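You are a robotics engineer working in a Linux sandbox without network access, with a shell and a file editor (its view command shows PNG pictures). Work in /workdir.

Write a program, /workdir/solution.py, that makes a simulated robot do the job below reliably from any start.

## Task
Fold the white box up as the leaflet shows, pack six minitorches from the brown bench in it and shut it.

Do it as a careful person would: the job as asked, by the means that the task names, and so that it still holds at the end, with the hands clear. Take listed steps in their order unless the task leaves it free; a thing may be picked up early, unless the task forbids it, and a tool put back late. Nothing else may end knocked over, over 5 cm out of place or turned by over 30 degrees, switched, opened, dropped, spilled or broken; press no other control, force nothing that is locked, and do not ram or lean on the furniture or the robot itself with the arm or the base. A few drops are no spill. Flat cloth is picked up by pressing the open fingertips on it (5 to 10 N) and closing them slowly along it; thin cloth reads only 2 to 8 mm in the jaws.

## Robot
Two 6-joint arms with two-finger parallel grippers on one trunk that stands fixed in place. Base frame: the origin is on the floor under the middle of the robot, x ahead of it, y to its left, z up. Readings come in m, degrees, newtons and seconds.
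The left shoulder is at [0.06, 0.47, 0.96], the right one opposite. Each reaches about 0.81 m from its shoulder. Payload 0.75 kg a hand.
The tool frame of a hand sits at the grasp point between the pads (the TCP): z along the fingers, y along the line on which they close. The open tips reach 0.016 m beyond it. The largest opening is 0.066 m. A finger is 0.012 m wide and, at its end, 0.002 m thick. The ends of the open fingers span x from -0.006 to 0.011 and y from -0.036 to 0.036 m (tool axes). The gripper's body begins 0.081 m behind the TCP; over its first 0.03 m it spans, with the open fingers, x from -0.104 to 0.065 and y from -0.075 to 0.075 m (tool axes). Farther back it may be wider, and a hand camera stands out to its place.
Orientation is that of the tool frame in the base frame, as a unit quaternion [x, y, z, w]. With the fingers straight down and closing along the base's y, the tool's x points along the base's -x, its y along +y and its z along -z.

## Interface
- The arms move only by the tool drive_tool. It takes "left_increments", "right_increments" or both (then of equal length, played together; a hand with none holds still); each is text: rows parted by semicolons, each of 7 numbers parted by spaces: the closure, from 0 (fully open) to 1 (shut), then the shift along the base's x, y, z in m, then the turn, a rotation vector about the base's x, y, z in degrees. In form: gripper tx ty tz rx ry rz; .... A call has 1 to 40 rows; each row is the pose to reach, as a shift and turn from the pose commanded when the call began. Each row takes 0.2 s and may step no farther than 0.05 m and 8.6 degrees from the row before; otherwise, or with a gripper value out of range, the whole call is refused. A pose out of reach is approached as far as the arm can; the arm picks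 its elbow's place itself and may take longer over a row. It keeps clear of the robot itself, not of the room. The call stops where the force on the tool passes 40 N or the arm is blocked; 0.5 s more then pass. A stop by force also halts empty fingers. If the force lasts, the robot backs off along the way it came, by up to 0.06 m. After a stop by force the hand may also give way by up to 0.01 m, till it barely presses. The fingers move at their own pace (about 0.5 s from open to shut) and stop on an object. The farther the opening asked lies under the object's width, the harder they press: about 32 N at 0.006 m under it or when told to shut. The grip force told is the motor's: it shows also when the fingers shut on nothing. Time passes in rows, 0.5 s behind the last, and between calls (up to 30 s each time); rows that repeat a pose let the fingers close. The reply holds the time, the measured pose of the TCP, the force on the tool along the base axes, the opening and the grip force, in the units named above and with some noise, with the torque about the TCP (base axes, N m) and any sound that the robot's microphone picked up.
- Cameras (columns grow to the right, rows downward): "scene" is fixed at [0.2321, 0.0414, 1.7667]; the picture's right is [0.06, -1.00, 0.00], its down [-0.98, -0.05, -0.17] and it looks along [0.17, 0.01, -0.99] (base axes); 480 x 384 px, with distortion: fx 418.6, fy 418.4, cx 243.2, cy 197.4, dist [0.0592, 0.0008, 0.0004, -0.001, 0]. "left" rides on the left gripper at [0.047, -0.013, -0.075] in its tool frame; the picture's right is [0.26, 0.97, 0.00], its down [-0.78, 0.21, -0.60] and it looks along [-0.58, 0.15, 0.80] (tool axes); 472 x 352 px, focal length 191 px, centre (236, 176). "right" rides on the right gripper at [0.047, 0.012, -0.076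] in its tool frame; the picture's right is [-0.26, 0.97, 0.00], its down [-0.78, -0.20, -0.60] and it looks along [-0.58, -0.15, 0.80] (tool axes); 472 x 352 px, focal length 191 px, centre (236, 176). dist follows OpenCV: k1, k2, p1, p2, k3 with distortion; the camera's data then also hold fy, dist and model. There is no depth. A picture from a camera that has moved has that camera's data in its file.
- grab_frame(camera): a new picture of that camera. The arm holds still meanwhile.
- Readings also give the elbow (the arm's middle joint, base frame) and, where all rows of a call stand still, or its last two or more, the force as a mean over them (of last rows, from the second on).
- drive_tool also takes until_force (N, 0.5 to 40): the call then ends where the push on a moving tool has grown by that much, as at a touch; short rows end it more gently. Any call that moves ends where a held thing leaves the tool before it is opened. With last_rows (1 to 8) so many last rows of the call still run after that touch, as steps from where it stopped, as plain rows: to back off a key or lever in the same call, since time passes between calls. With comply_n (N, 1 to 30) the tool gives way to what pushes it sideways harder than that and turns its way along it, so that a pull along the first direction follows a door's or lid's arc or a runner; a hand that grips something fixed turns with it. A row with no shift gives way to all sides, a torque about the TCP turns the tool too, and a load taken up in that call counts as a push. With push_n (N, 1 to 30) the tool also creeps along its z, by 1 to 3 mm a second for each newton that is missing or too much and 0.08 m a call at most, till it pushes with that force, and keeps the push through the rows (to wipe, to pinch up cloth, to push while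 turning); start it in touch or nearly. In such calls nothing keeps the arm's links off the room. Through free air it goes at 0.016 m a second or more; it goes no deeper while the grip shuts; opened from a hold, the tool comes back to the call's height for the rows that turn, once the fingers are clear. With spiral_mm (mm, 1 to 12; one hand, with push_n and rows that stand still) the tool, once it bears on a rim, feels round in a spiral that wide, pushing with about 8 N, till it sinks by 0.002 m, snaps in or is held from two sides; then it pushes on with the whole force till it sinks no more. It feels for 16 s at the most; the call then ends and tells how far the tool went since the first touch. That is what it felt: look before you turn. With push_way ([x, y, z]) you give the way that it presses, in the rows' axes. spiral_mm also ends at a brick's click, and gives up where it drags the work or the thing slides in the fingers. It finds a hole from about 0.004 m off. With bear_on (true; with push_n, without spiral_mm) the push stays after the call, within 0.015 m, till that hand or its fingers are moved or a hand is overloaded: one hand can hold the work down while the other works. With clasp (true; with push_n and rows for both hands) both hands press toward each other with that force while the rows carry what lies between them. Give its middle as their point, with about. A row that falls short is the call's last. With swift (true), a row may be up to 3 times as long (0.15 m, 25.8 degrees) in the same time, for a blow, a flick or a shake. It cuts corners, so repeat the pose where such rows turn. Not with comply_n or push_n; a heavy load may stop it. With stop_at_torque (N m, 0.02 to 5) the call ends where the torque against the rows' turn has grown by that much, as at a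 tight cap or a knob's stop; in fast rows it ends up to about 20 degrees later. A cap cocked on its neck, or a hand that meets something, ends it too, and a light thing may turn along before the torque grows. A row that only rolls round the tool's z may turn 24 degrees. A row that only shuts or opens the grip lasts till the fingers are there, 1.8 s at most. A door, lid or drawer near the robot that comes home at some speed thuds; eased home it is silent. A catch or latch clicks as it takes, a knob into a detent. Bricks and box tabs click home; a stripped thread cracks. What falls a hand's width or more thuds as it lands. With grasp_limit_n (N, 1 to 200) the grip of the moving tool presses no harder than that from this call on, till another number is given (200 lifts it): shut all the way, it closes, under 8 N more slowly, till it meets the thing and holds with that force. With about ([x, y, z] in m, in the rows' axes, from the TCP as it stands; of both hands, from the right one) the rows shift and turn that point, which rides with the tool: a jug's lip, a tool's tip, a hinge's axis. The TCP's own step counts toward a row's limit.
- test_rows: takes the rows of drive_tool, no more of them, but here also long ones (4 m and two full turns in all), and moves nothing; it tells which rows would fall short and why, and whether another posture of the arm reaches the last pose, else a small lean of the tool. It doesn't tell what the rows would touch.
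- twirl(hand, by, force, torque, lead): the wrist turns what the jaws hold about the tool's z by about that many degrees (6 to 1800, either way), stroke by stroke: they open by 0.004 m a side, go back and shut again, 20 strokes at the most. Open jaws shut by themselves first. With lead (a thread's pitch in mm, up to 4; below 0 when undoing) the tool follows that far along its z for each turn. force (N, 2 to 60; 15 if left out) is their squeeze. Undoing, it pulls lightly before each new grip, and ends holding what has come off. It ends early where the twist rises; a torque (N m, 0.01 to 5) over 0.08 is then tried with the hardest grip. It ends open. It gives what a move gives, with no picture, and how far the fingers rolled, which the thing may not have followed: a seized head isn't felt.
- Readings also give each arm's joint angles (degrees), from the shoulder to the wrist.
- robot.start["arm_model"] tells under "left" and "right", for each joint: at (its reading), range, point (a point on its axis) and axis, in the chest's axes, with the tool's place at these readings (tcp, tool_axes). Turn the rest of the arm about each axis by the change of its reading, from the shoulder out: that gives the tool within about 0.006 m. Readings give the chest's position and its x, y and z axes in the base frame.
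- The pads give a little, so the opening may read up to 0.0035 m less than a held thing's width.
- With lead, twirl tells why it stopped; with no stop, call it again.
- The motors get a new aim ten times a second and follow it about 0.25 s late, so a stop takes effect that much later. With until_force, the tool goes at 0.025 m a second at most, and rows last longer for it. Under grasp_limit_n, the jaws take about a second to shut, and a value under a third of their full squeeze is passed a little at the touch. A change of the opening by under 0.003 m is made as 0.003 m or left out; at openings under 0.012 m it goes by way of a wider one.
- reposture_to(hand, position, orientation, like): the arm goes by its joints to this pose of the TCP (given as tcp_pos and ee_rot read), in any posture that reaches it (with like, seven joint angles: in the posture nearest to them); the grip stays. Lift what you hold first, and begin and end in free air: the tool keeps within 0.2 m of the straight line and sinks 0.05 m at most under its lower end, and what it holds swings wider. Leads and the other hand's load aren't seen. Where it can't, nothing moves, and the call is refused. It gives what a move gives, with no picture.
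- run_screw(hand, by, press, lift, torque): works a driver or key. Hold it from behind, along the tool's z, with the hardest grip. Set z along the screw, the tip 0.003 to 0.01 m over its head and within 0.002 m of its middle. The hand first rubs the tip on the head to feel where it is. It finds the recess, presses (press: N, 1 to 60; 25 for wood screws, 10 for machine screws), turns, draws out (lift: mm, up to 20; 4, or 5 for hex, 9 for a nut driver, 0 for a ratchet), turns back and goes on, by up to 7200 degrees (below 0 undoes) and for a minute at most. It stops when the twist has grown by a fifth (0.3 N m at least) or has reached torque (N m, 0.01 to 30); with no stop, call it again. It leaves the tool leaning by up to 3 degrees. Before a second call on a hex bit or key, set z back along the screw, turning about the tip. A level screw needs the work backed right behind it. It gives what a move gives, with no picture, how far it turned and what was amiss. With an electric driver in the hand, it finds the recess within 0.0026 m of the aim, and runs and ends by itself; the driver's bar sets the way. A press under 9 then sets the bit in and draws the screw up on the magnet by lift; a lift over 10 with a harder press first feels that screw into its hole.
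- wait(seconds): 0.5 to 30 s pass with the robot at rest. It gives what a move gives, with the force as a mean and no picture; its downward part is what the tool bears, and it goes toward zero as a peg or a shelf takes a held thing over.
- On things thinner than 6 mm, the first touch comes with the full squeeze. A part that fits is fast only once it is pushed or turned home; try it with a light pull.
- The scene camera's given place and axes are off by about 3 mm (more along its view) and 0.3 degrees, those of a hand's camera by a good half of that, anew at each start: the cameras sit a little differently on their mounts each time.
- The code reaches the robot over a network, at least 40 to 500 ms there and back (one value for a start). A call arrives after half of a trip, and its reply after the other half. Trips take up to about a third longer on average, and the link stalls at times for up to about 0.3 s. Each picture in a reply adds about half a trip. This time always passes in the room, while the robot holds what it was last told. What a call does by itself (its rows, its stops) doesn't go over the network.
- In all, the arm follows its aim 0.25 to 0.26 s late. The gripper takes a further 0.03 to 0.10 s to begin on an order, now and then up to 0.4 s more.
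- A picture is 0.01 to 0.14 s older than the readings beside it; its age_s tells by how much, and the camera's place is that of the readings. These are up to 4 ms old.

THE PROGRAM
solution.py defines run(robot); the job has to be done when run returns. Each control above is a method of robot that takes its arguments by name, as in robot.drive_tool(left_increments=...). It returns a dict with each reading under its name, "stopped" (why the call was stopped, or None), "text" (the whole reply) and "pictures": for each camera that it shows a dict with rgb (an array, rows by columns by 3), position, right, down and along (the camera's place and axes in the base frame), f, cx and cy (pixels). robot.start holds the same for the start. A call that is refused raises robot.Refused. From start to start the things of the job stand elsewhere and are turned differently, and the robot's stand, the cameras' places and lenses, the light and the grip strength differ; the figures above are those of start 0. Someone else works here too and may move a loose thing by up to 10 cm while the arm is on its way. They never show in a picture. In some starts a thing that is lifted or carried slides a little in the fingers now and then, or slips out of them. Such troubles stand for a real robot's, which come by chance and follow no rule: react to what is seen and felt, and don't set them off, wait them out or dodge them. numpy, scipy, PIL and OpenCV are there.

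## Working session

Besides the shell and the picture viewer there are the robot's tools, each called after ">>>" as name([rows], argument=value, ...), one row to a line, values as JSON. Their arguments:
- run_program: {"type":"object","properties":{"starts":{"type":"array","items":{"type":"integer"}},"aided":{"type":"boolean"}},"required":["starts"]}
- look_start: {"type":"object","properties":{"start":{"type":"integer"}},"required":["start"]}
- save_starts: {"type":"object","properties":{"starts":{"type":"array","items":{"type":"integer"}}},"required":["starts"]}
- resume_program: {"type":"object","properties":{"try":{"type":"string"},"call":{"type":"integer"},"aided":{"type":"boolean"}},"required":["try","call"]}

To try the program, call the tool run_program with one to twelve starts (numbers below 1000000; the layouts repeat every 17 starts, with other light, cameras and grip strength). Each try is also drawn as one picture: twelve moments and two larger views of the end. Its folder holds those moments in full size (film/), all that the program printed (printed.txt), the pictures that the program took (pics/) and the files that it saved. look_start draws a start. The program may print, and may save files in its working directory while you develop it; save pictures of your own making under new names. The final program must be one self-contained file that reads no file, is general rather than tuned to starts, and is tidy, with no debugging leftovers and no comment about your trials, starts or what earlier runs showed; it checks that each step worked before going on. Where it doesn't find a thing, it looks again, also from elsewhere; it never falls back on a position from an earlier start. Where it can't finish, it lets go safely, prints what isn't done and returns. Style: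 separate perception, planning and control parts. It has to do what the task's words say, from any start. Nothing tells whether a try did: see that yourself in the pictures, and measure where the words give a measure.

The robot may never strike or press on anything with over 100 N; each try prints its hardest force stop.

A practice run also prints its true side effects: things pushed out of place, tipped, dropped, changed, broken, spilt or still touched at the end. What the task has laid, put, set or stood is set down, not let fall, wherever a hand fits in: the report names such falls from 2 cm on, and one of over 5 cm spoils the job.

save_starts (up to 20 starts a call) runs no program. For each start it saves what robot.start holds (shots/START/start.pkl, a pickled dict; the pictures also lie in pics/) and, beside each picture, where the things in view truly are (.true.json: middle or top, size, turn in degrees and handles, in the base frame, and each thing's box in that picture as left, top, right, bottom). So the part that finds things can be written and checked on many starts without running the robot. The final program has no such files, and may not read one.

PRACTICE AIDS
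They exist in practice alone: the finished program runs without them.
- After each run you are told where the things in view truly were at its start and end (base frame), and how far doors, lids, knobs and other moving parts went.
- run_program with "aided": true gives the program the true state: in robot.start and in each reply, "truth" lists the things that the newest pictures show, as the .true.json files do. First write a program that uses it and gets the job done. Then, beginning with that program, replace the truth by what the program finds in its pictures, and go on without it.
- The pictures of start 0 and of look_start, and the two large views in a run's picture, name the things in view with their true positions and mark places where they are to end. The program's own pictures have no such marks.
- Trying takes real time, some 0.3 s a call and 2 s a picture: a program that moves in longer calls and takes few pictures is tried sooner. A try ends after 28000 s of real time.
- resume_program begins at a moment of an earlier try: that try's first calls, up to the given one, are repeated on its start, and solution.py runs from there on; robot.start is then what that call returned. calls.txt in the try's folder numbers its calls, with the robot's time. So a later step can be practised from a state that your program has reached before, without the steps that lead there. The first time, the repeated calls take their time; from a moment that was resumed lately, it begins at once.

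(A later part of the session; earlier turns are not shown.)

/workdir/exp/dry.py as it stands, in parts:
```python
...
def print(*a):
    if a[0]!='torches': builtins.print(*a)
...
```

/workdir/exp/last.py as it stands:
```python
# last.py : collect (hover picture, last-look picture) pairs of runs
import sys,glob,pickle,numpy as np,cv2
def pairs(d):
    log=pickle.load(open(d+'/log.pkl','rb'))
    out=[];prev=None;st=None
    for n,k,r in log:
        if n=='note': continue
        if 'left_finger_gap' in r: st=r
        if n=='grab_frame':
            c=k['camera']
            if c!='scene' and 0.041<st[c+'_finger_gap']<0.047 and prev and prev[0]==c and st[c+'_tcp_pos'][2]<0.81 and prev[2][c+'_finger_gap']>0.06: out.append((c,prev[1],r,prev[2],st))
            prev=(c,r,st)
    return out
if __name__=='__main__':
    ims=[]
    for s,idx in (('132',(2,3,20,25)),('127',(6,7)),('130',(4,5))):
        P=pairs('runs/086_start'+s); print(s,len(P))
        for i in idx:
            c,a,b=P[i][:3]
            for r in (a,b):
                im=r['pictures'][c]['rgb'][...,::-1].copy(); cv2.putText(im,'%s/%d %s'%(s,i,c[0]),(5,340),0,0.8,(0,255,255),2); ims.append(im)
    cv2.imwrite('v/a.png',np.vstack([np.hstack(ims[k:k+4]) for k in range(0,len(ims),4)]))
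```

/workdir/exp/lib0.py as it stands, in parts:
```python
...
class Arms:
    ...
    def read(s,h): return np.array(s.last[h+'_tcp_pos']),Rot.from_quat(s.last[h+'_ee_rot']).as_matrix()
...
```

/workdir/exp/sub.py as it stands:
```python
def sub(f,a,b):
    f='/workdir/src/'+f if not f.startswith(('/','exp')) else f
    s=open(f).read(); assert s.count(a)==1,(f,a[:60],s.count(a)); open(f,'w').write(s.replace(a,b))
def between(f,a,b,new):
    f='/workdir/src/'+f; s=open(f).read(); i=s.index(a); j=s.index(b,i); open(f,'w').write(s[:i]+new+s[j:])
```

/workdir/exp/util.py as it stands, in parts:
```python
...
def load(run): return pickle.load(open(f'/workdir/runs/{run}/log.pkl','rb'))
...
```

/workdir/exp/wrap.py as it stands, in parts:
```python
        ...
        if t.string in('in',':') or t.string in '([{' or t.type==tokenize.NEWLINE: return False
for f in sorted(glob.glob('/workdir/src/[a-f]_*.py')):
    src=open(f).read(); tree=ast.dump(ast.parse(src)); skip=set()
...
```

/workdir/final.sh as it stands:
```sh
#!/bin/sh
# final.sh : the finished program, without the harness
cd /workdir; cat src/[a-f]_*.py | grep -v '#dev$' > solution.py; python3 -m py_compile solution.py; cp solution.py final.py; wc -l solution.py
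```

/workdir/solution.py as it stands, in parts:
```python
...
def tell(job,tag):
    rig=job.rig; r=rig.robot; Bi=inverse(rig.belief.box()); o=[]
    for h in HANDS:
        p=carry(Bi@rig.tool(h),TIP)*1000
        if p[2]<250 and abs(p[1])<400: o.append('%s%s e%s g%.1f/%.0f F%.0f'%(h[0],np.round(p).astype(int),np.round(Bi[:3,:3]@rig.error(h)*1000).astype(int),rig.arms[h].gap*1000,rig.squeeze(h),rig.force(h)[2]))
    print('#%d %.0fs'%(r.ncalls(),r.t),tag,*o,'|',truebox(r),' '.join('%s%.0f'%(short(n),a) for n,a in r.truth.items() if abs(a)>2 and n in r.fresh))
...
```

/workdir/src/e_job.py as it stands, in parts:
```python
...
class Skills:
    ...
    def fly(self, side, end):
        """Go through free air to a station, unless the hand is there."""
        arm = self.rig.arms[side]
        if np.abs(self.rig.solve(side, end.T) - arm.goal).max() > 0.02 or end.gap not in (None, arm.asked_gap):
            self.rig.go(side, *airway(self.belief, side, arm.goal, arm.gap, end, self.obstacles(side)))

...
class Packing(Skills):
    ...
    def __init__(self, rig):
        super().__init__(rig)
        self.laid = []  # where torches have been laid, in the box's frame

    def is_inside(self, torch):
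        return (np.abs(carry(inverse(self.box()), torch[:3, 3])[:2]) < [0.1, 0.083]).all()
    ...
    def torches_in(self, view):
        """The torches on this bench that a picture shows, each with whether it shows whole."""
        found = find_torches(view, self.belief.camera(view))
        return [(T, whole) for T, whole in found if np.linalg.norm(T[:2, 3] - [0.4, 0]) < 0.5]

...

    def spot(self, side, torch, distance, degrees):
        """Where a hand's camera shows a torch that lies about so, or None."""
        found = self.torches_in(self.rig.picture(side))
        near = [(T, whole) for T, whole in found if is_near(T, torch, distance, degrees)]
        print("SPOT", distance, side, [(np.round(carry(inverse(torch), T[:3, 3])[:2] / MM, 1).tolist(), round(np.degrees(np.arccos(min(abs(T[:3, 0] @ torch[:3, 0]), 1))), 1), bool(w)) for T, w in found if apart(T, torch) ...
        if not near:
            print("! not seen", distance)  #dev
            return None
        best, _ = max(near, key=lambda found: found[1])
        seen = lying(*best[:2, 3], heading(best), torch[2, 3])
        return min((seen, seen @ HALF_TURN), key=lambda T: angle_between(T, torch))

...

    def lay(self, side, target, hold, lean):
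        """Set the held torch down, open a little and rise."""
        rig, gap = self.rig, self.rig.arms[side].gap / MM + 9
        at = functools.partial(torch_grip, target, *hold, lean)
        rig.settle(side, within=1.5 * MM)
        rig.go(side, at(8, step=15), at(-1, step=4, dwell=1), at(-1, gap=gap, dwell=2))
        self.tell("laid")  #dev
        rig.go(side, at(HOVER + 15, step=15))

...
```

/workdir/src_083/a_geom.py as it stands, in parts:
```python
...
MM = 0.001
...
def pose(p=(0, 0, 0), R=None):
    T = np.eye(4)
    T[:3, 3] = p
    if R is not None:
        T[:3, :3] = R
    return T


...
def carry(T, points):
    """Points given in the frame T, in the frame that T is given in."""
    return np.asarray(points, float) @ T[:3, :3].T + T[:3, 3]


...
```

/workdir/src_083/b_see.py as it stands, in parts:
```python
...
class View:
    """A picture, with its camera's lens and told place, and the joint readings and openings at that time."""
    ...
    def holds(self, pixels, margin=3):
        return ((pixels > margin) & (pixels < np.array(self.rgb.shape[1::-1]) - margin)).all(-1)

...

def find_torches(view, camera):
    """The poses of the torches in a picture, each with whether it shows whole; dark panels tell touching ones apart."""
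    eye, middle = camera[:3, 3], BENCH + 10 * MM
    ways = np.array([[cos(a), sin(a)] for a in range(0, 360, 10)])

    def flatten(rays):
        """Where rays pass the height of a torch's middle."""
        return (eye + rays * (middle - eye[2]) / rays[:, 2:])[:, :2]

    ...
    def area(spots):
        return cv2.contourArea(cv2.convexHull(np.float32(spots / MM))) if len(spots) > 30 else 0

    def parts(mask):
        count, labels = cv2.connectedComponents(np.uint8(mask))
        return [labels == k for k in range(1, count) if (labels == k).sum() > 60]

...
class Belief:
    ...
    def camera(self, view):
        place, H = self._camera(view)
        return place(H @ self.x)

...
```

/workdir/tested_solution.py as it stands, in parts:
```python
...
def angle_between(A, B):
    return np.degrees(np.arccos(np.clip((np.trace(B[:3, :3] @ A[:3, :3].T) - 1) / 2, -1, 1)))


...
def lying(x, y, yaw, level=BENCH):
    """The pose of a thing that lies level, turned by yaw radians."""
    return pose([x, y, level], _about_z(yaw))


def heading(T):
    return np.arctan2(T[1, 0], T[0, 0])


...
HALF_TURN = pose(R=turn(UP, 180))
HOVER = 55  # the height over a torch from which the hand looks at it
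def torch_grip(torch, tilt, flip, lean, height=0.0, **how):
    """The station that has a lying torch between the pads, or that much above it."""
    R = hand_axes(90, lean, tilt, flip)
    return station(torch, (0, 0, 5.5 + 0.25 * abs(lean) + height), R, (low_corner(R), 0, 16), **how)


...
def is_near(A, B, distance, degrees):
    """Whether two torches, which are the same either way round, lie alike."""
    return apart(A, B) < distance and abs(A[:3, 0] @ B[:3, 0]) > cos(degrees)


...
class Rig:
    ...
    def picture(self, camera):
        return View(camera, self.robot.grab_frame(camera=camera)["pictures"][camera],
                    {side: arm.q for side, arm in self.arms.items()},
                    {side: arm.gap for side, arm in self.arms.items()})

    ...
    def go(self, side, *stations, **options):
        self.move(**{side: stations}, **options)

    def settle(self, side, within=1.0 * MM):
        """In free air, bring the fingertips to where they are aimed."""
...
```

View /workdir/v/a.png

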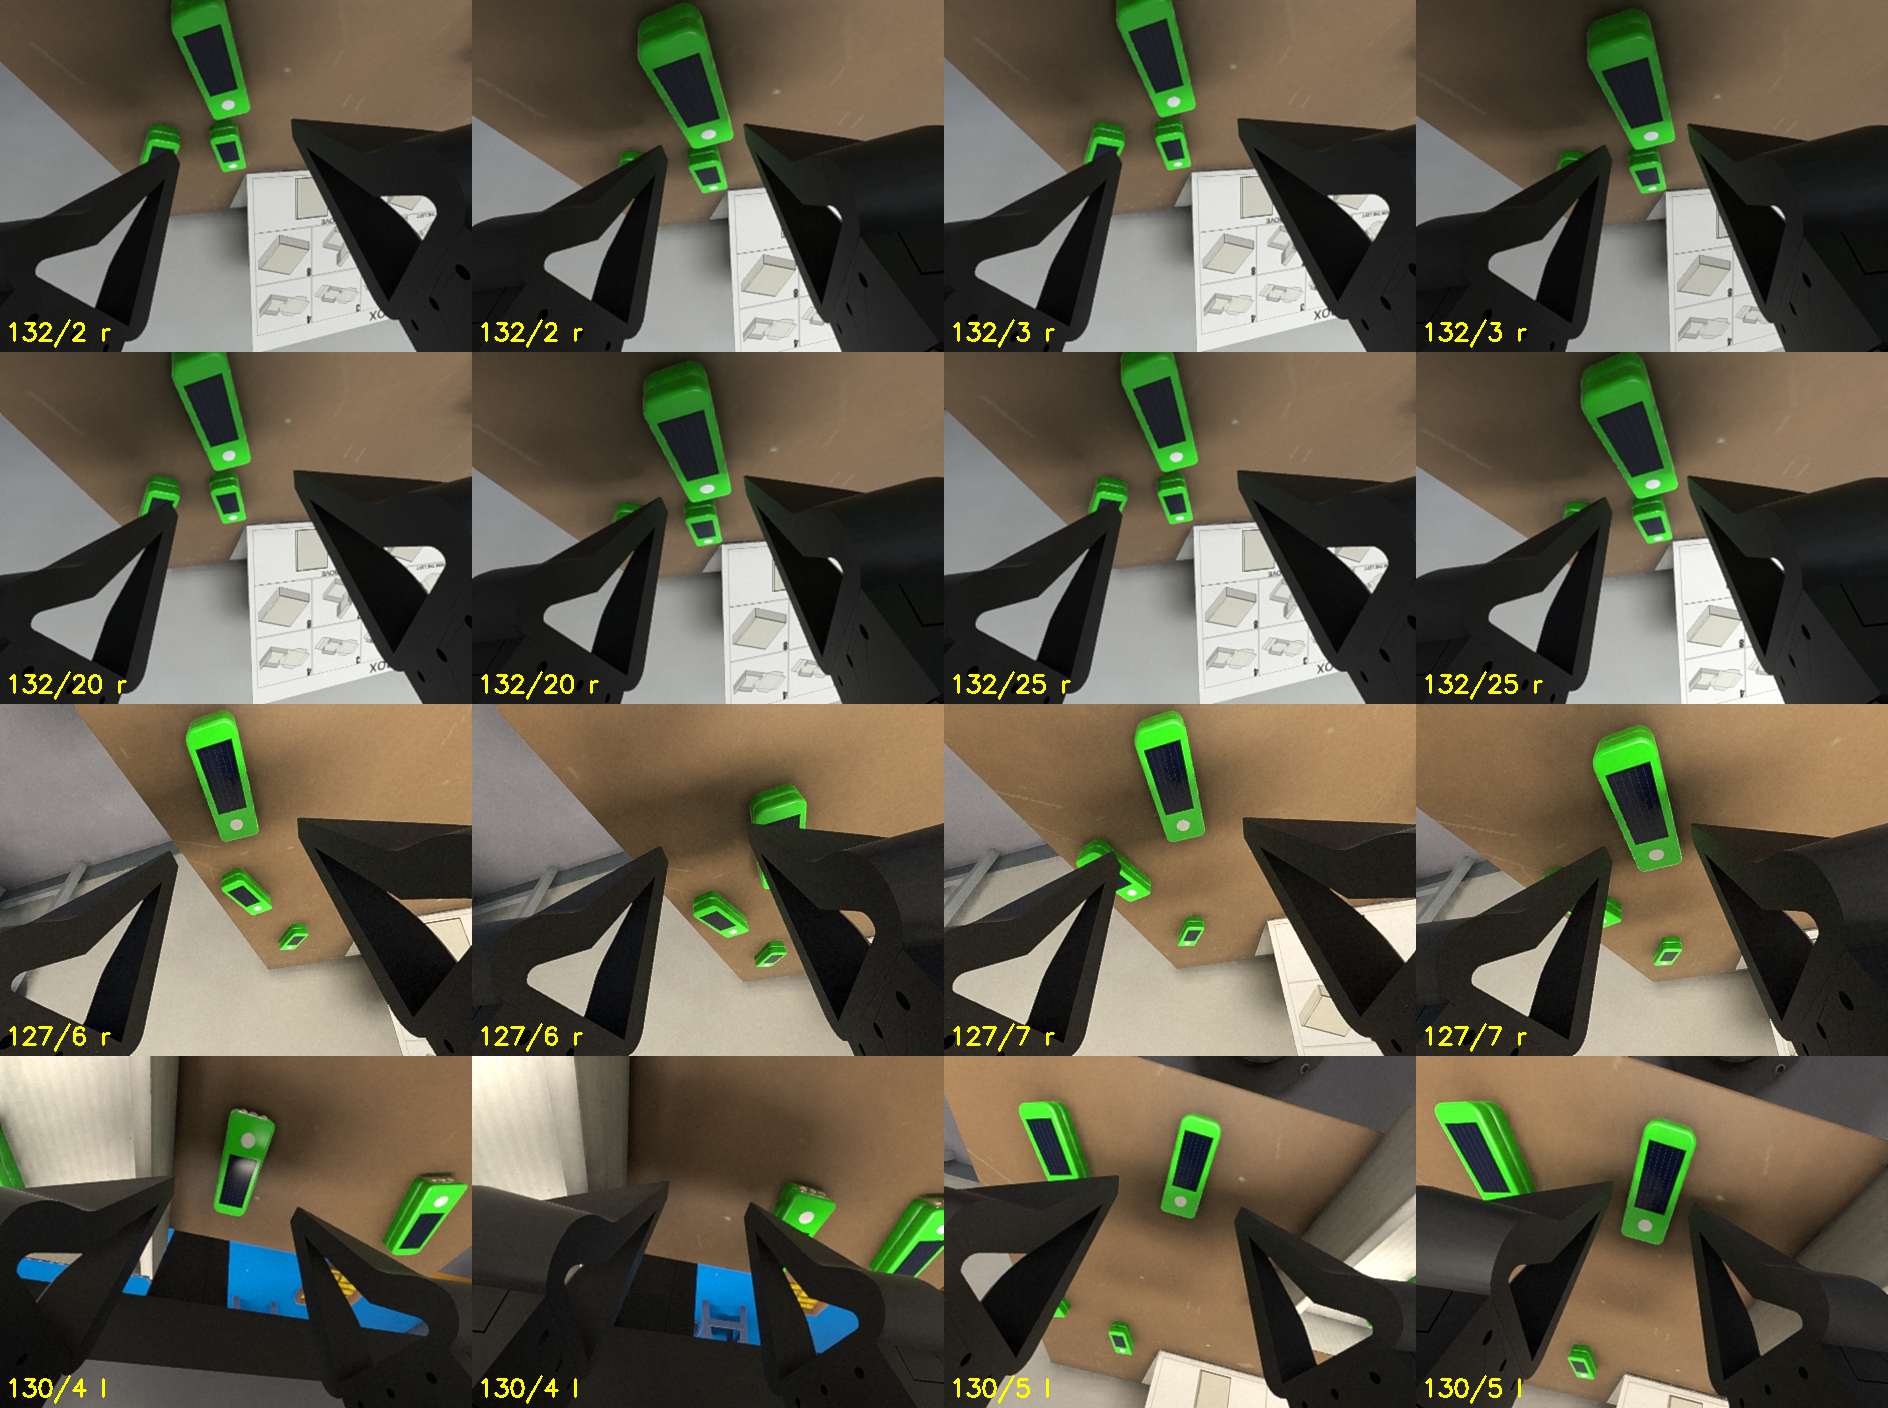

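```bash
cd /workdir && sed -n '/^class View/,/^def /p' src/b_see.py | head -70; grep -n "def camera" -A8 src/b_see.py; sed -n '/^def find_torches/,/^class Belief/p' src/b_see.py | tail -32; cat exp/t_torch.py | head -30
```

```text
class View:
    """A picture, with its camera's lens and told place, and the joint readings and openings at that time."""

    def __init__(self, name, data, q=None, gaps=None):
        self.name, self.q, self.gaps = name, q, gaps
        self.rgb = np.asarray(data["rgb"], np.float32)
        R = np.column_stack([data["right"], data["down"], data["along"]])
        self.told = pose(data["position"], Rotation.from_matrix(R).as_matrix())
        self.focal = np.array([data["f"], data.get("fy", data["f"])])
        self.centre = np.array([data["cx"], data["cy"]])
        self.dist = np.asarray(data.get("dist", np.zeros(5)), float)

    def _distort(self, xy):
        k1, k2, p1, p2, k3 = self.dist
        x, y = xy[..., 0], xy[..., 1]
        r = x * x + y * y
        s = 1 + r * (k1 + r * (k2 + r * k3))
        return np.stack([x * s + 2 * p1 * x * y + p2 * (r + 2 * x * x),
                         y * s + p1 * (r + 2 * y * y) + 2 * p2 * x * y], -1)

    def pixels(self, camera, points):
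        """Where points show if the camera is at that pose."""
        local = carry(inverse(camera), points)
        xy = local[..., :2] / np.maximum(local[..., 2:], 1e-3)
        return (self._distort(np.clip(xy, -3, 3)) if self.dist.any() else xy) * self.focal + self.centre

    def rays(self, camera, pixels):
        """The directions in which pixels look if the camera is at that pose."""
        seen = (pixels - self.centre) / self.focal
        xy = seen.copy()
        for _ in range(4 if self.dist.any() else 0):
            xy += seen - self._distort(xy)
        return np.concatenate([xy, np.ones_like(xy[..., :1])], -1) @ camera[:3, :3].T

    def holds(self, pixels, margin=3):
        return ((pixels > margin) & (pixels < np.array(self.rgb.shape[1::-1]) - margin)).all(-1)

    def colours(self, pixels):
        at = [pixels[..., 1] - 0.5, pixels[..., 0] - 0.5]
        return np.stack([map_coordinates(self.rgb[..., c], at, order=1, cval=np.nan) for c in range(3)], -1)

    def steps(self, pixels, normals, radius, level, allowed):
        """Along each normal, the offset of the best fall of a level; NaN where there is none.

        allowed(inner, outer) rates the colours on the two sides of a fall.
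        """
        offsets = np.arange(-radius - 2.5, radius + 2.6, 0.5)
        colours = self.colours(pixels[:, None] + normals[:, None] * offsets[:, None])
        values = level(colours)
        fall = (values[:, 3:-7] - values[:, 7:-3]) * allowed(colours[:, :-10], colours[:, 10:])
        fall = np.nan_to_num(fall) * (1 - 0.4 * (offsets[5:-5] / radius) ** 2)
        best = fall.argmax(1)
        rows = np.arange(len(best))
        profile = values[rows[:, None], best[:, None] + np.arange(11)]
        drop = profile[:, :1] - profile[:, -1:]
        share = np.clip((profile - profile[:, -1:]) / np.where(np.abs(drop) < 1, 1, drop), -0.2, 1.2)
        found = offsets[best] + 0.5 * (share.sum(1) - 0.5)
        good = (fall[rows, best] > 14) & (best > 0) & (best < fall.shape[1] - 1)
        return np.where(good, found, np.nan)


def robust_fit(misfit, x, information, centre, scale, sigma, rounds=4):
399:    def camera(self, view):
400-        place, H = self._camera(view)
401-        return place(H @ self.x)
402-
403-    def _forget_local(self, side, q):
404-        """The part of an arm's error that belongs to one posture fades as the arm leaves it."""
405-        if self.seen_from[side] is not None:
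406-            keep = np.exp(-np.abs(q - self.seen_from[side]).sum() / 1.5)
407-            k = self.at[side + " local"]
        return cv2.contourArea(cv2.convexHull(np.float32(spots / MM))) if len(spots) > 30 else 0

    def parts(mask):
        count, labels = cv2.connectedComponents(np.uint8(mask))
        return [labels == k for k in range(1, count) if (labels == k).sum() > 60]

    def off_panel(spots, panel):
        centre, sides, degrees = cv2.minAreaRect(np.float32(panel / MM))
        along = (spots / MM - centre) @ _about_z(np.radians(degrees + 90 * (sides[0] < sides[1])))[:2, :2]
        return (np.abs(along) / [38, 15]).max(1)

    def panels_in(green):
        """The spots of each solar panel within a patch of green."""
        corners = cv2.convexHull(np.int32(np.argwhere(green)[:, ::-1]))
        hull = cv2.fillConvexPoly(np.zeros(green.shape, np.uint8), corners, 1) > 0
        dark = hull & (rgb[..., 1] < 0.45 * np.median(rgb[green, 1])) & (rgb[..., 2] > 0.85 * rgb[..., 0])
        patches = parts(cv2.morphologyEx(np.uint8(dark), cv2.MORPH_OPEN, np.ones((3, 3))))
        return [spots for spots in map(spots_of, patches) if area(spots) > 250]

    rgb = cv2.resize(view.rgb, None, fx=2, fy=2, interpolation=cv2.INTER_LINEAR) + 8
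    found = []
    for green in parts(rgb[..., 1] > 1.45 * np.maximum(rgb[..., 0], rgb[..., 2])):
        spots = spots_of(green)
        panels, groups = panels_in(green) if area(spots) > 3600 else [], [spots]
        if len(panels) > 1:
            owner = np.argmin([off_panel(spots, panel) for panel in panels], 0)
            groups = [spots[owner == k] for k in range(len(panels))]
        found += [fit(group) for group in groups if area(group) > 400]
    return found


class Belief:
exec(open('/workdir/exp/off.py').read())
import json,time
for s in range(17):
    st=pickle.load(open(f'shots/{s}/start.pkl','rb'))
    for cam in ('scene','right'):
        v=View(cam,st['pictures'][cam]); t0=time.time(); f=find_torches(v,v.told); dt=time.time()-t0
        tr=json.load(open(f'shots/{s}/pics/000_{cam}.true.json'))
        tr=[t for t in (tr if isinstance(tr,list) else tr['things']) if t['name']=='minitorch']
        o=[]
        for T,w in f:
            if not tr: o.append('?'); continue
            t=min(tr,key=lambda t:np.linalg.norm(np.array(t['centre'][:2])-T[:2,3]))
            e=(T[:2,3]-t['centre'][:2])*1000
            o.append(('%.0f,%.0f,%.0f'%(*e,(np.degrees(heading(T))-t['yaw']+90)%180-90)) if w else '-')
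        if cam=='scene' or s<5: print(s,cam,len(tr),' '.join(o),'%.2fs'%dt)
```

```bash
cd /workdir && cat > exp/last2.py <<'E'
import sys,glob,pickle,numpy as np,cv2
sys.path.insert(0,'exp')
from last import pairs
src=''.join(open(f).read() for f in sorted(glob.glob('src/[a-f]_*.py')))
src=src.replace("        if len(panels) > 1:","        DBG.append((green,area(spots),[area(p) for p in panels],rgb))\n        if len(panels) > 1:")
DBG=[]
exec(src)
P=pairs('runs/086_start132')
for i in (2,3,20,25):
    c,a,b=P[i][:3]
    v=View(c,b['pictures'][c]); DBG.clear()
    f=find_torches(v,v.told)
    print(i,[(np.round(T[:2,3]*1000),w) for T,w in f],[(int(d[1]),np.round(d[2])) for d in DBG])
    g=max(DBG,key=lambda d:d[0].sum()); rgb=g[3]
    print('  median green',np.median(rgb[g[0],1]),'panel',rgb[170,420],rgb[340,474])
E
python3 exp/last2.py
```

```text
2 [(array([ 541., -163.]), np.False_)] [(6576, array([879.])), (213, array([], dtype=float64))]
  median green 131.25 panel [34.25   35.5    40.4375] [52.5625 60.25   64.75  ]
3 [(array([ 542., -162.]), np.False_)] [(6591, array([876.])), (15, array([], dtype=float64)), (314, array([], dtype=float64))]
  median green 120.375 panel [31.875  32.4375 37.6875] [53.125  62.8125 62.875 ]
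20 [(array([ 544., -162.]), np.False_)] [(6637, array([881.])), (300, array([], dtype=float64))]
  median green 129.375 panel [35.5  37.5  42.25] [50.625 70.625 58.375]
25 [(array([ 454., -173.]), np.True_), (array([ 545., -167.]), np.True_)] [(6577, array([884., 261.])), (248, array([], dtype=float64))]
  median green 143.625 panel [36.25   38.8125 43.6875] [55.4375 59.75   68.375 ]
```

```bash
cd /workdir && python3 - <<'E'
import sys; sys.path.insert(0,'exp')
from sub import *
sub('b_see.py','''def find_torches(view, camera):''','''def is_green(rgb):
    return rgb[..., 1] + 8 > 1.45 * (np.maximum(rgb[..., 0], rgb[..., 2]) + 8)


def torch_cover(view, camera, torch):
    """How much of the place where a torch should show is taken up by a torch, even one that overlaps others."""
    cover = np.zeros(view.rgb.shape[:2], np.uint8)
    for outline in cv2.findContours(np.uint8(is_green(view.rgb)), cv2.RETR_EXTERNAL, cv2.CHAIN_APPROX_SIMPLE)[0]:
        cv2.fillConvexPoly(cover, cv2.convexHull(outline), 1)
    core = np.array([(x, y, 10) for x in range(-32, 33, 8) for y in (-7, 0, 7)]) * MM
    pixels = view.pixels(camera, carry(torch, core))
    columns, rows = np.int32(pixels[view.holds(pixels, 0)]).T
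    return cover[rows, columns].sum() / max(len(rows), 1)


def find_torches(view, camera):''')
E
cat > exp/last3.py <<'E'
import sys,glob,pickle,numpy as np,cv2
sys.path.insert(0,'exp')
from last import pairs
exec(''.join(open(f).read() for f in sorted(glob.glob('src/[a-f]_*.py'))))
sh=[]
for d in sorted(glob.glob('runs/'+sys.argv[1]+'*')):
    o=[]
    for c,a,b,sa,sb in pairs(d):
        va,vb=View(c,a['pictures'][c]),View(c,b['pictures'][c])
        f=find_torches(va,va.told)
        T=min((T for T,w in f),key=lambda T:np.linalg.norm(T[:2,3]-sb[c+'_tcp_pos'][:2]))
        o.append('%.0f/%.0f'%(100*torch_cover(va,va.told,T),100*torch_cover(vb,vb.told,T)))
        sh.append([torch_cover(vb,vb.told,T@pose([x*MM,y*MM,0])) for x,y in ((0,4),(0,8),(0,12),(0,16),(0,-16),(0,25),(15,0),(30,0),(-30,0),(45,0))])
    print(d[-3:],' '.join(o))
print(np.round(np.percentile(sh,[5,50,95],axis=0),2))
E
python3 exp/last3.py 086_; python3 - <<'E'
import glob,numpy as np
o=[]
for d in sorted(glob.glob('/workdir/runs/086_*')):
    for l in open(d+'/trace.txt'):
        if l.startswith('SPOT 0.025'):
            v=eval(l.split(' ',3)[3])
            if v: v=min(v,key=lambda e:np.hypot(*e[0])); o.append((*np.abs(v[0]),v[1]))
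            else: print(d[-3:],'none')
print(np.round(np.percentile(o,[50,90,97,100],axis=0),1))
E
```

```text
124 100/100 100/100 100/100 100/100 100/100 100/100 100/100 100/100 100/100 100/100 100/100 100/100
125 100/100 100/100 100/100 100/100 100/100 100/100 100/100 100/100 100/100
126 100/100 100/100 100/100 100/100 100/100 100/100 100/100 100/100 100/100
127 100/100 100/100 100/100 100/100 100/100 100/100 100/0 100/100 100/100 100/100 100/100
128 100/100 100/100 100/100 100/100 100/100 100/100 100/100 100/100 100/100 100/100 100/100 100/100
129 100/100 100/100 100/100 100/100 100/100 100/100 100/100 100/100
130 100/100 100/100 100/100 100/100 100/0 100/100 100/100 100/100 100/100 100/100
131 100/100 100/100 100/100 100/100 100/100 100/100 100/100 100/100 100/100 100/100
132 100/100 100/100 100/100 100/100 100/100 100/100 100/100 100/100 100/100 100/100 100/100 100/100 100/100 100/100 100/100 100/100 100/100 100/100 100/100 100/100 100/100 100/100 100/100 100/100 100/100 100/100 100/100 100/100 100/100 100/100
133 100/100 100/100 100/100 100/100 100/100 100/100 100/100 100/100 100/100
141 100/100 100/100 100/100 100/100 100/100 100/100 100/100 100/100 100/100
146 100/100 100/100 100/100 100/100 100/100 100/100 100/100 100/100
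[[1.   0.67 0.67 0.33 0.33 0.   0.78 0.59 0.56 0.44]
 [1.   0.96 0.67 0.52 0.56 0.   0.89 0.67 0.69 0.5 ]
 [1.   1.   0.67 0.67 0.78 0.22 1.   1.   0.9  1.  ]]
125 none
129 none
133 none
[[1.2 0.7 0.5]
 [4.2 1.7 2.2]
 [5.2 2.6 2.8]
 [6.2 3.5 3.1]]
```

```bash
cd /workdir && python3 - <<'E'
import sys; sys.path.insert(0,'exp')
from sub import *
sub('b_see.py','''    rgb = cv2.resize(view.rgb, None, fx=2, fy=2, interpolation=cv2.INTER_LINEAR) + 8
    found = []
    for green in parts(rgb[..., 1] > 1.45 * np.maximum(rgb[..., 0], rgb[..., 2])):''','''    enlarged = cv2.resize(view.rgb, None, fx=2, fy=2, interpolation=cv2.INTER_LINEAR)
    rgb, found = enlarged + 8, []
    for green in parts(is_green(enlarged)):''')
between('e_job.py','    def spot(self, side, torch, distance, degrees):','    def lay(self, side, target','''    def cover(self, view, torch):
        return torch_cover(view, self.belief.camera(view), torch)

    def spot(self, side, torch):
        """Where a hand's camera shows the torch that is thought to lie so; None if it is gone."""
        view = self.rig.picture(side)
        near = [(T, whole) for T, whole in self.torches_in(view) if is_near(T, torch, 0.025, 20)]
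        if not near:
            print("! not seen", self.cover(view, torch))  #dev
            return torch if self.cover(view, torch) > 0.9 else None
        best, _ = max(near, key=lambda found: found[1])
        seen = lying(*best[:2, 3], heading(best), torch[2, 3])
        return min((seen, seen @ HALF_TURN), key=lambda T: angle_between(T, torch))

    def pick(self, side, torch, hold, lean):
        """Look at a torch from near by and grip it; gives where it lay, or None with the hand empty and clear."""
        rig = self.rig
        hover = torch_grip(torch, *hold, lean, HOVER, gap=66)
        self.fly(side, hover)
        torch = self.spot(side, torch)
        if torch is None:
            return None
        at = functools.partial(torch_grip, torch, *hold, lean)
        rig.go(side, at(24, gap=44))
        rig.settle(side, within=1.5 * MM)
        if self.cover(rig.picture(side), torch) < 0.6:
            print("A torch has been moved from under the %s hand." % side)
            rig.go(side, hover)
            return None
        rig.go(side, at(step=10), at(gap=0, dwell=1), grasp_limit_n=200)
        self.tell("gripped %s %s" % (hold, lean))  #dev
        if 0.014 < rig.arms[side].gap < 0.034:
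            return torch
        rig.go(side, at(gap=44), hover)
        return None

''')
E
python3 - <<'E'
import glob,json,numpy as np,cv2
exec(''.join(open(f).read() for f in sorted(glob.glob('/workdir/src/[a-f]_*.py'))))
# torch on its side, and the moved torch of the probe
def V(p):
    j=json.load(open(p+'.json')); j['rgb']=cv2.imread(p+'.png')[...,::-1]; return View('left',j)
v=V('/workdir/runs/083_start141/pics/355_left')
for T,w in find_torches(v,v.told): print('side',np.round(T[:2,3]*1000),w,torch_cover(v,v.told,T))
v=V('/workdir/runs/083_start141/pics/344_left'); u=V('/workdir/runs/085_start141/pics/352_left')
for T,w in find_torches(v,v.told): print('moved',np.round(T[:2,3]*1000),w,torch_cover(v,v.told,T),torch_cover(u,u.told,T))
v=V('/workdir/runs/083_start141/pics/449_left')
for T,w in find_torches(v,v.told): print('in box',np.round(T[:2,3]*1000),w,torch_cover(v,v.told,T))
E
./final.sh; diff tested_solution.py solution.py; python3 -m pyflakes solution.py 2>&1 | head; awk 'length>120' solution.py | wc -l
```

```text
side [418. -55.] True 1.0
side [388. 168.] True 1.0
moved [ 379. -165.] False 1.0 1.0
moved [369. -55.] True 1.0 0.0
moved [ 485. -178.] False 0.7407407407407407 0.4090909090909091
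moved [372. 169.] False 0.7777777777777778 0.14814814814814814
in box [292.  80.] True 1.0
in box [293. 122.] True 1.0
in box [298. 164.] True 1.0
in box [374. 160.] True 1.0
in box [374.  78.] False 0.7407407407407407
in box [378. 117.] True 1.0
2349 solution.py
598a599,613
> def is_green(rgb):
>     return rgb[..., 1] + 8 > 1.45 * (np.maximum(rgb[..., 0], rgb[..., 2]) + 8)
> 
> 
> def torch_cover(view, camera, torch):
>     """How much of the place where a torch should show is taken up by a torch, even one that overlaps others."""
>     cover = np.zeros(view.rgb.shape[:2], np.uint8)
>     for outline in cv2.findContours(np.uint8(is_green(view.rgb)), cv2.RETR_EXTERNAL, cv2.CHAIN_APPROX_SIMPLE)[0]:
>         cv2.fillConvexPoly(cover, cv2.convexHull(outline), 1)
>     core = np.array([(x, y, 10) for x in range(-32, 33, 8) for y in (-7, 0, 7)]) * MM
>     pixels = view.pixels(camera, carry(torch, core))
>     columns, rows = np.int32(pixels[view.holds(pixels, 0)]).T
>     return cover[rows, columns].sum() / max(len(rows), 1)
> 
> 
645,647c660,662
<     rgb = cv2.resize(view.rgb, None, fx=2, fy=2, interpolation=cv2.INTER_LINEAR) + 8
<     found = []
<     for green in parts(rgb[..., 1] > 1.45 * np.maximum(rgb[..., 0], rgb[..., 2])):
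---
>     enlarged = cv2.resize(view.rgb, None, fx=2, fy=2, interpolation=cv2.INTER_LINEAR)
>     rgb, found = enlarged + 8, []
>     for green in parts(is_green(enlarged)):
2041a2057,2069
>     def cover(self, view, torch):
>         return torch_cover(view, self.belief.camera(view), torch)
> 
>     def spot(self, side, torch):
>         """Where a hand's camera shows the torch that is thought to lie so; None if it is gone."""
>         view = self.rig.picture(side)
>         near = [(T, whole) for T, whole in self.torches_in(view) if is_near(T, torch, 0.025, 20)]
>         if not near:
>             return torch if self.cover(view, torch) > 0.9 else None
>         best, _ = max(near, key=lambda found: found[1])
>         seen = lying(*best[:2, 3], heading(best), torch[2, 3])
>         return min((seen, seen @ HALF_TURN), key=lambda T: angle_between(T, torch))
> 
2047,2048c2075,2076
<         near = [(T, whole) for T, whole in self.torches_in(rig.picture(side)) if is_near(T, torch, 0.025, 20)]
<         if not near:
---
>         torch = self.spot(side, torch)
>         if torch is None:
2050,2052d2077
<         best, _ = max(near, key=lambda found: found[1])
<         seen = lying(*best[:2, 3], heading(best), torch[2, 3])
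<         torch = min((seen, seen @ HALF_TURN), key=lambda T: angle_between(T, torch))
2055a2081,2084
>         if self.cover(rig.picture(side), torch) < 0.6:
>             print("A torch has been moved from under the %s hand." % side)
>             rig.go(side, hover)
>             return None
python3.13: No module named pyflakes
0
```

```bash
cd /workdir && python3 - <<'E'
import sys; sys.path.insert(0,'exp')
from sub import *
sub('e_job.py','''        self.laid = []  # where torches have been laid, in the box's frame
''','''        self.laid = []  # where torches have been laid, in the box's frame
        self.missed = []  # where torches were not seen at the last look before the grip
''')
sub('e_job.py','''    def pick(self, side, torch, hold, lean):''','''    def is_gone(self, side, torch):
        """Whether a torch has left its place under a hand; one that was found there anew is only hidden."""
        if any(is_near(T, torch, 0.01, 15) for T in self.missed) or self.cover(self.rig.picture(side), torch) > 0.6:
            return False
        self.missed.append(torch)
        return True

    def pick(self, side, torch, hold, lean):''')
sub('e_job.py','''        if self.cover(rig.picture(side), torch) < 0.6:
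            print("A torch has been moved from under the %s hand." % side)''','''        if self.is_gone(side, torch):
            print("A torch is no longer seen under the %s hand." % side)''')
E
./final.sh; awk 'length>120' solution.py | wc -l; grep -n "#dev\|tell(\|open(" solution.py | head; sed -n '/def cover/,/def lay(/p' solution.py
```

```text
2357 solution.py
0
    def cover(self, view, torch):
        return torch_cover(view, self.belief.camera(view), torch)

    def spot(self, side, torch):
        """Where a hand's camera shows the torch that is thought to lie so; None if it is gone."""
        view = self.rig.picture(side)
        near = [(T, whole) for T, whole in self.torches_in(view) if is_near(T, torch, 0.025, 20)]
        if not near:
            return torch if self.cover(view, torch) > 0.9 else None
        best, _ = max(near, key=lambda found: found[1])
        seen = lying(*best[:2, 3], heading(best), torch[2, 3])
        return min((seen, seen @ HALF_TURN), key=lambda T: angle_between(T, torch))

    def is_gone(self, side, torch):
        """Whether a torch has left its place under a hand; one that was found there anew is only hidden."""
        if any(is_near(T, torch, 0.01, 15) for T in self.missed) or self.cover(self.rig.picture(side), torch) > 0.6:
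            return False
        self.missed.append(torch)
        return True

    def pick(self, side, torch, hold, lean):
        """Look at a torch from near by and grip it; gives where it lay, or None with the hand empty and clear."""
        rig = self.rig
        hover = torch_grip(torch, *hold, lean, HOVER, gap=66)
        self.fly(side, hover)
        torch = self.spot(side, torch)
        if torch is None:
            return None
        at = functools.partial(torch_grip, torch, *hold, lean)
        rig.go(side, at(24, gap=44))
        rig.settle(side, within=1.5 * MM)
        if self.is_gone(side, torch):
            print("A torch is no longer seen under the %s hand." % side)
            rig.go(side, hover)
            return None
        rig.go(side, at(step=10), at(gap=0, dwell=1), grasp_limit_n=200)
        if 0.014 < rig.arms[side].gap < 0.034:
            return torch
        rig.go(side, at(gap=44), hover)
        return None

    def lay(self, side, target, hold, lean):
```

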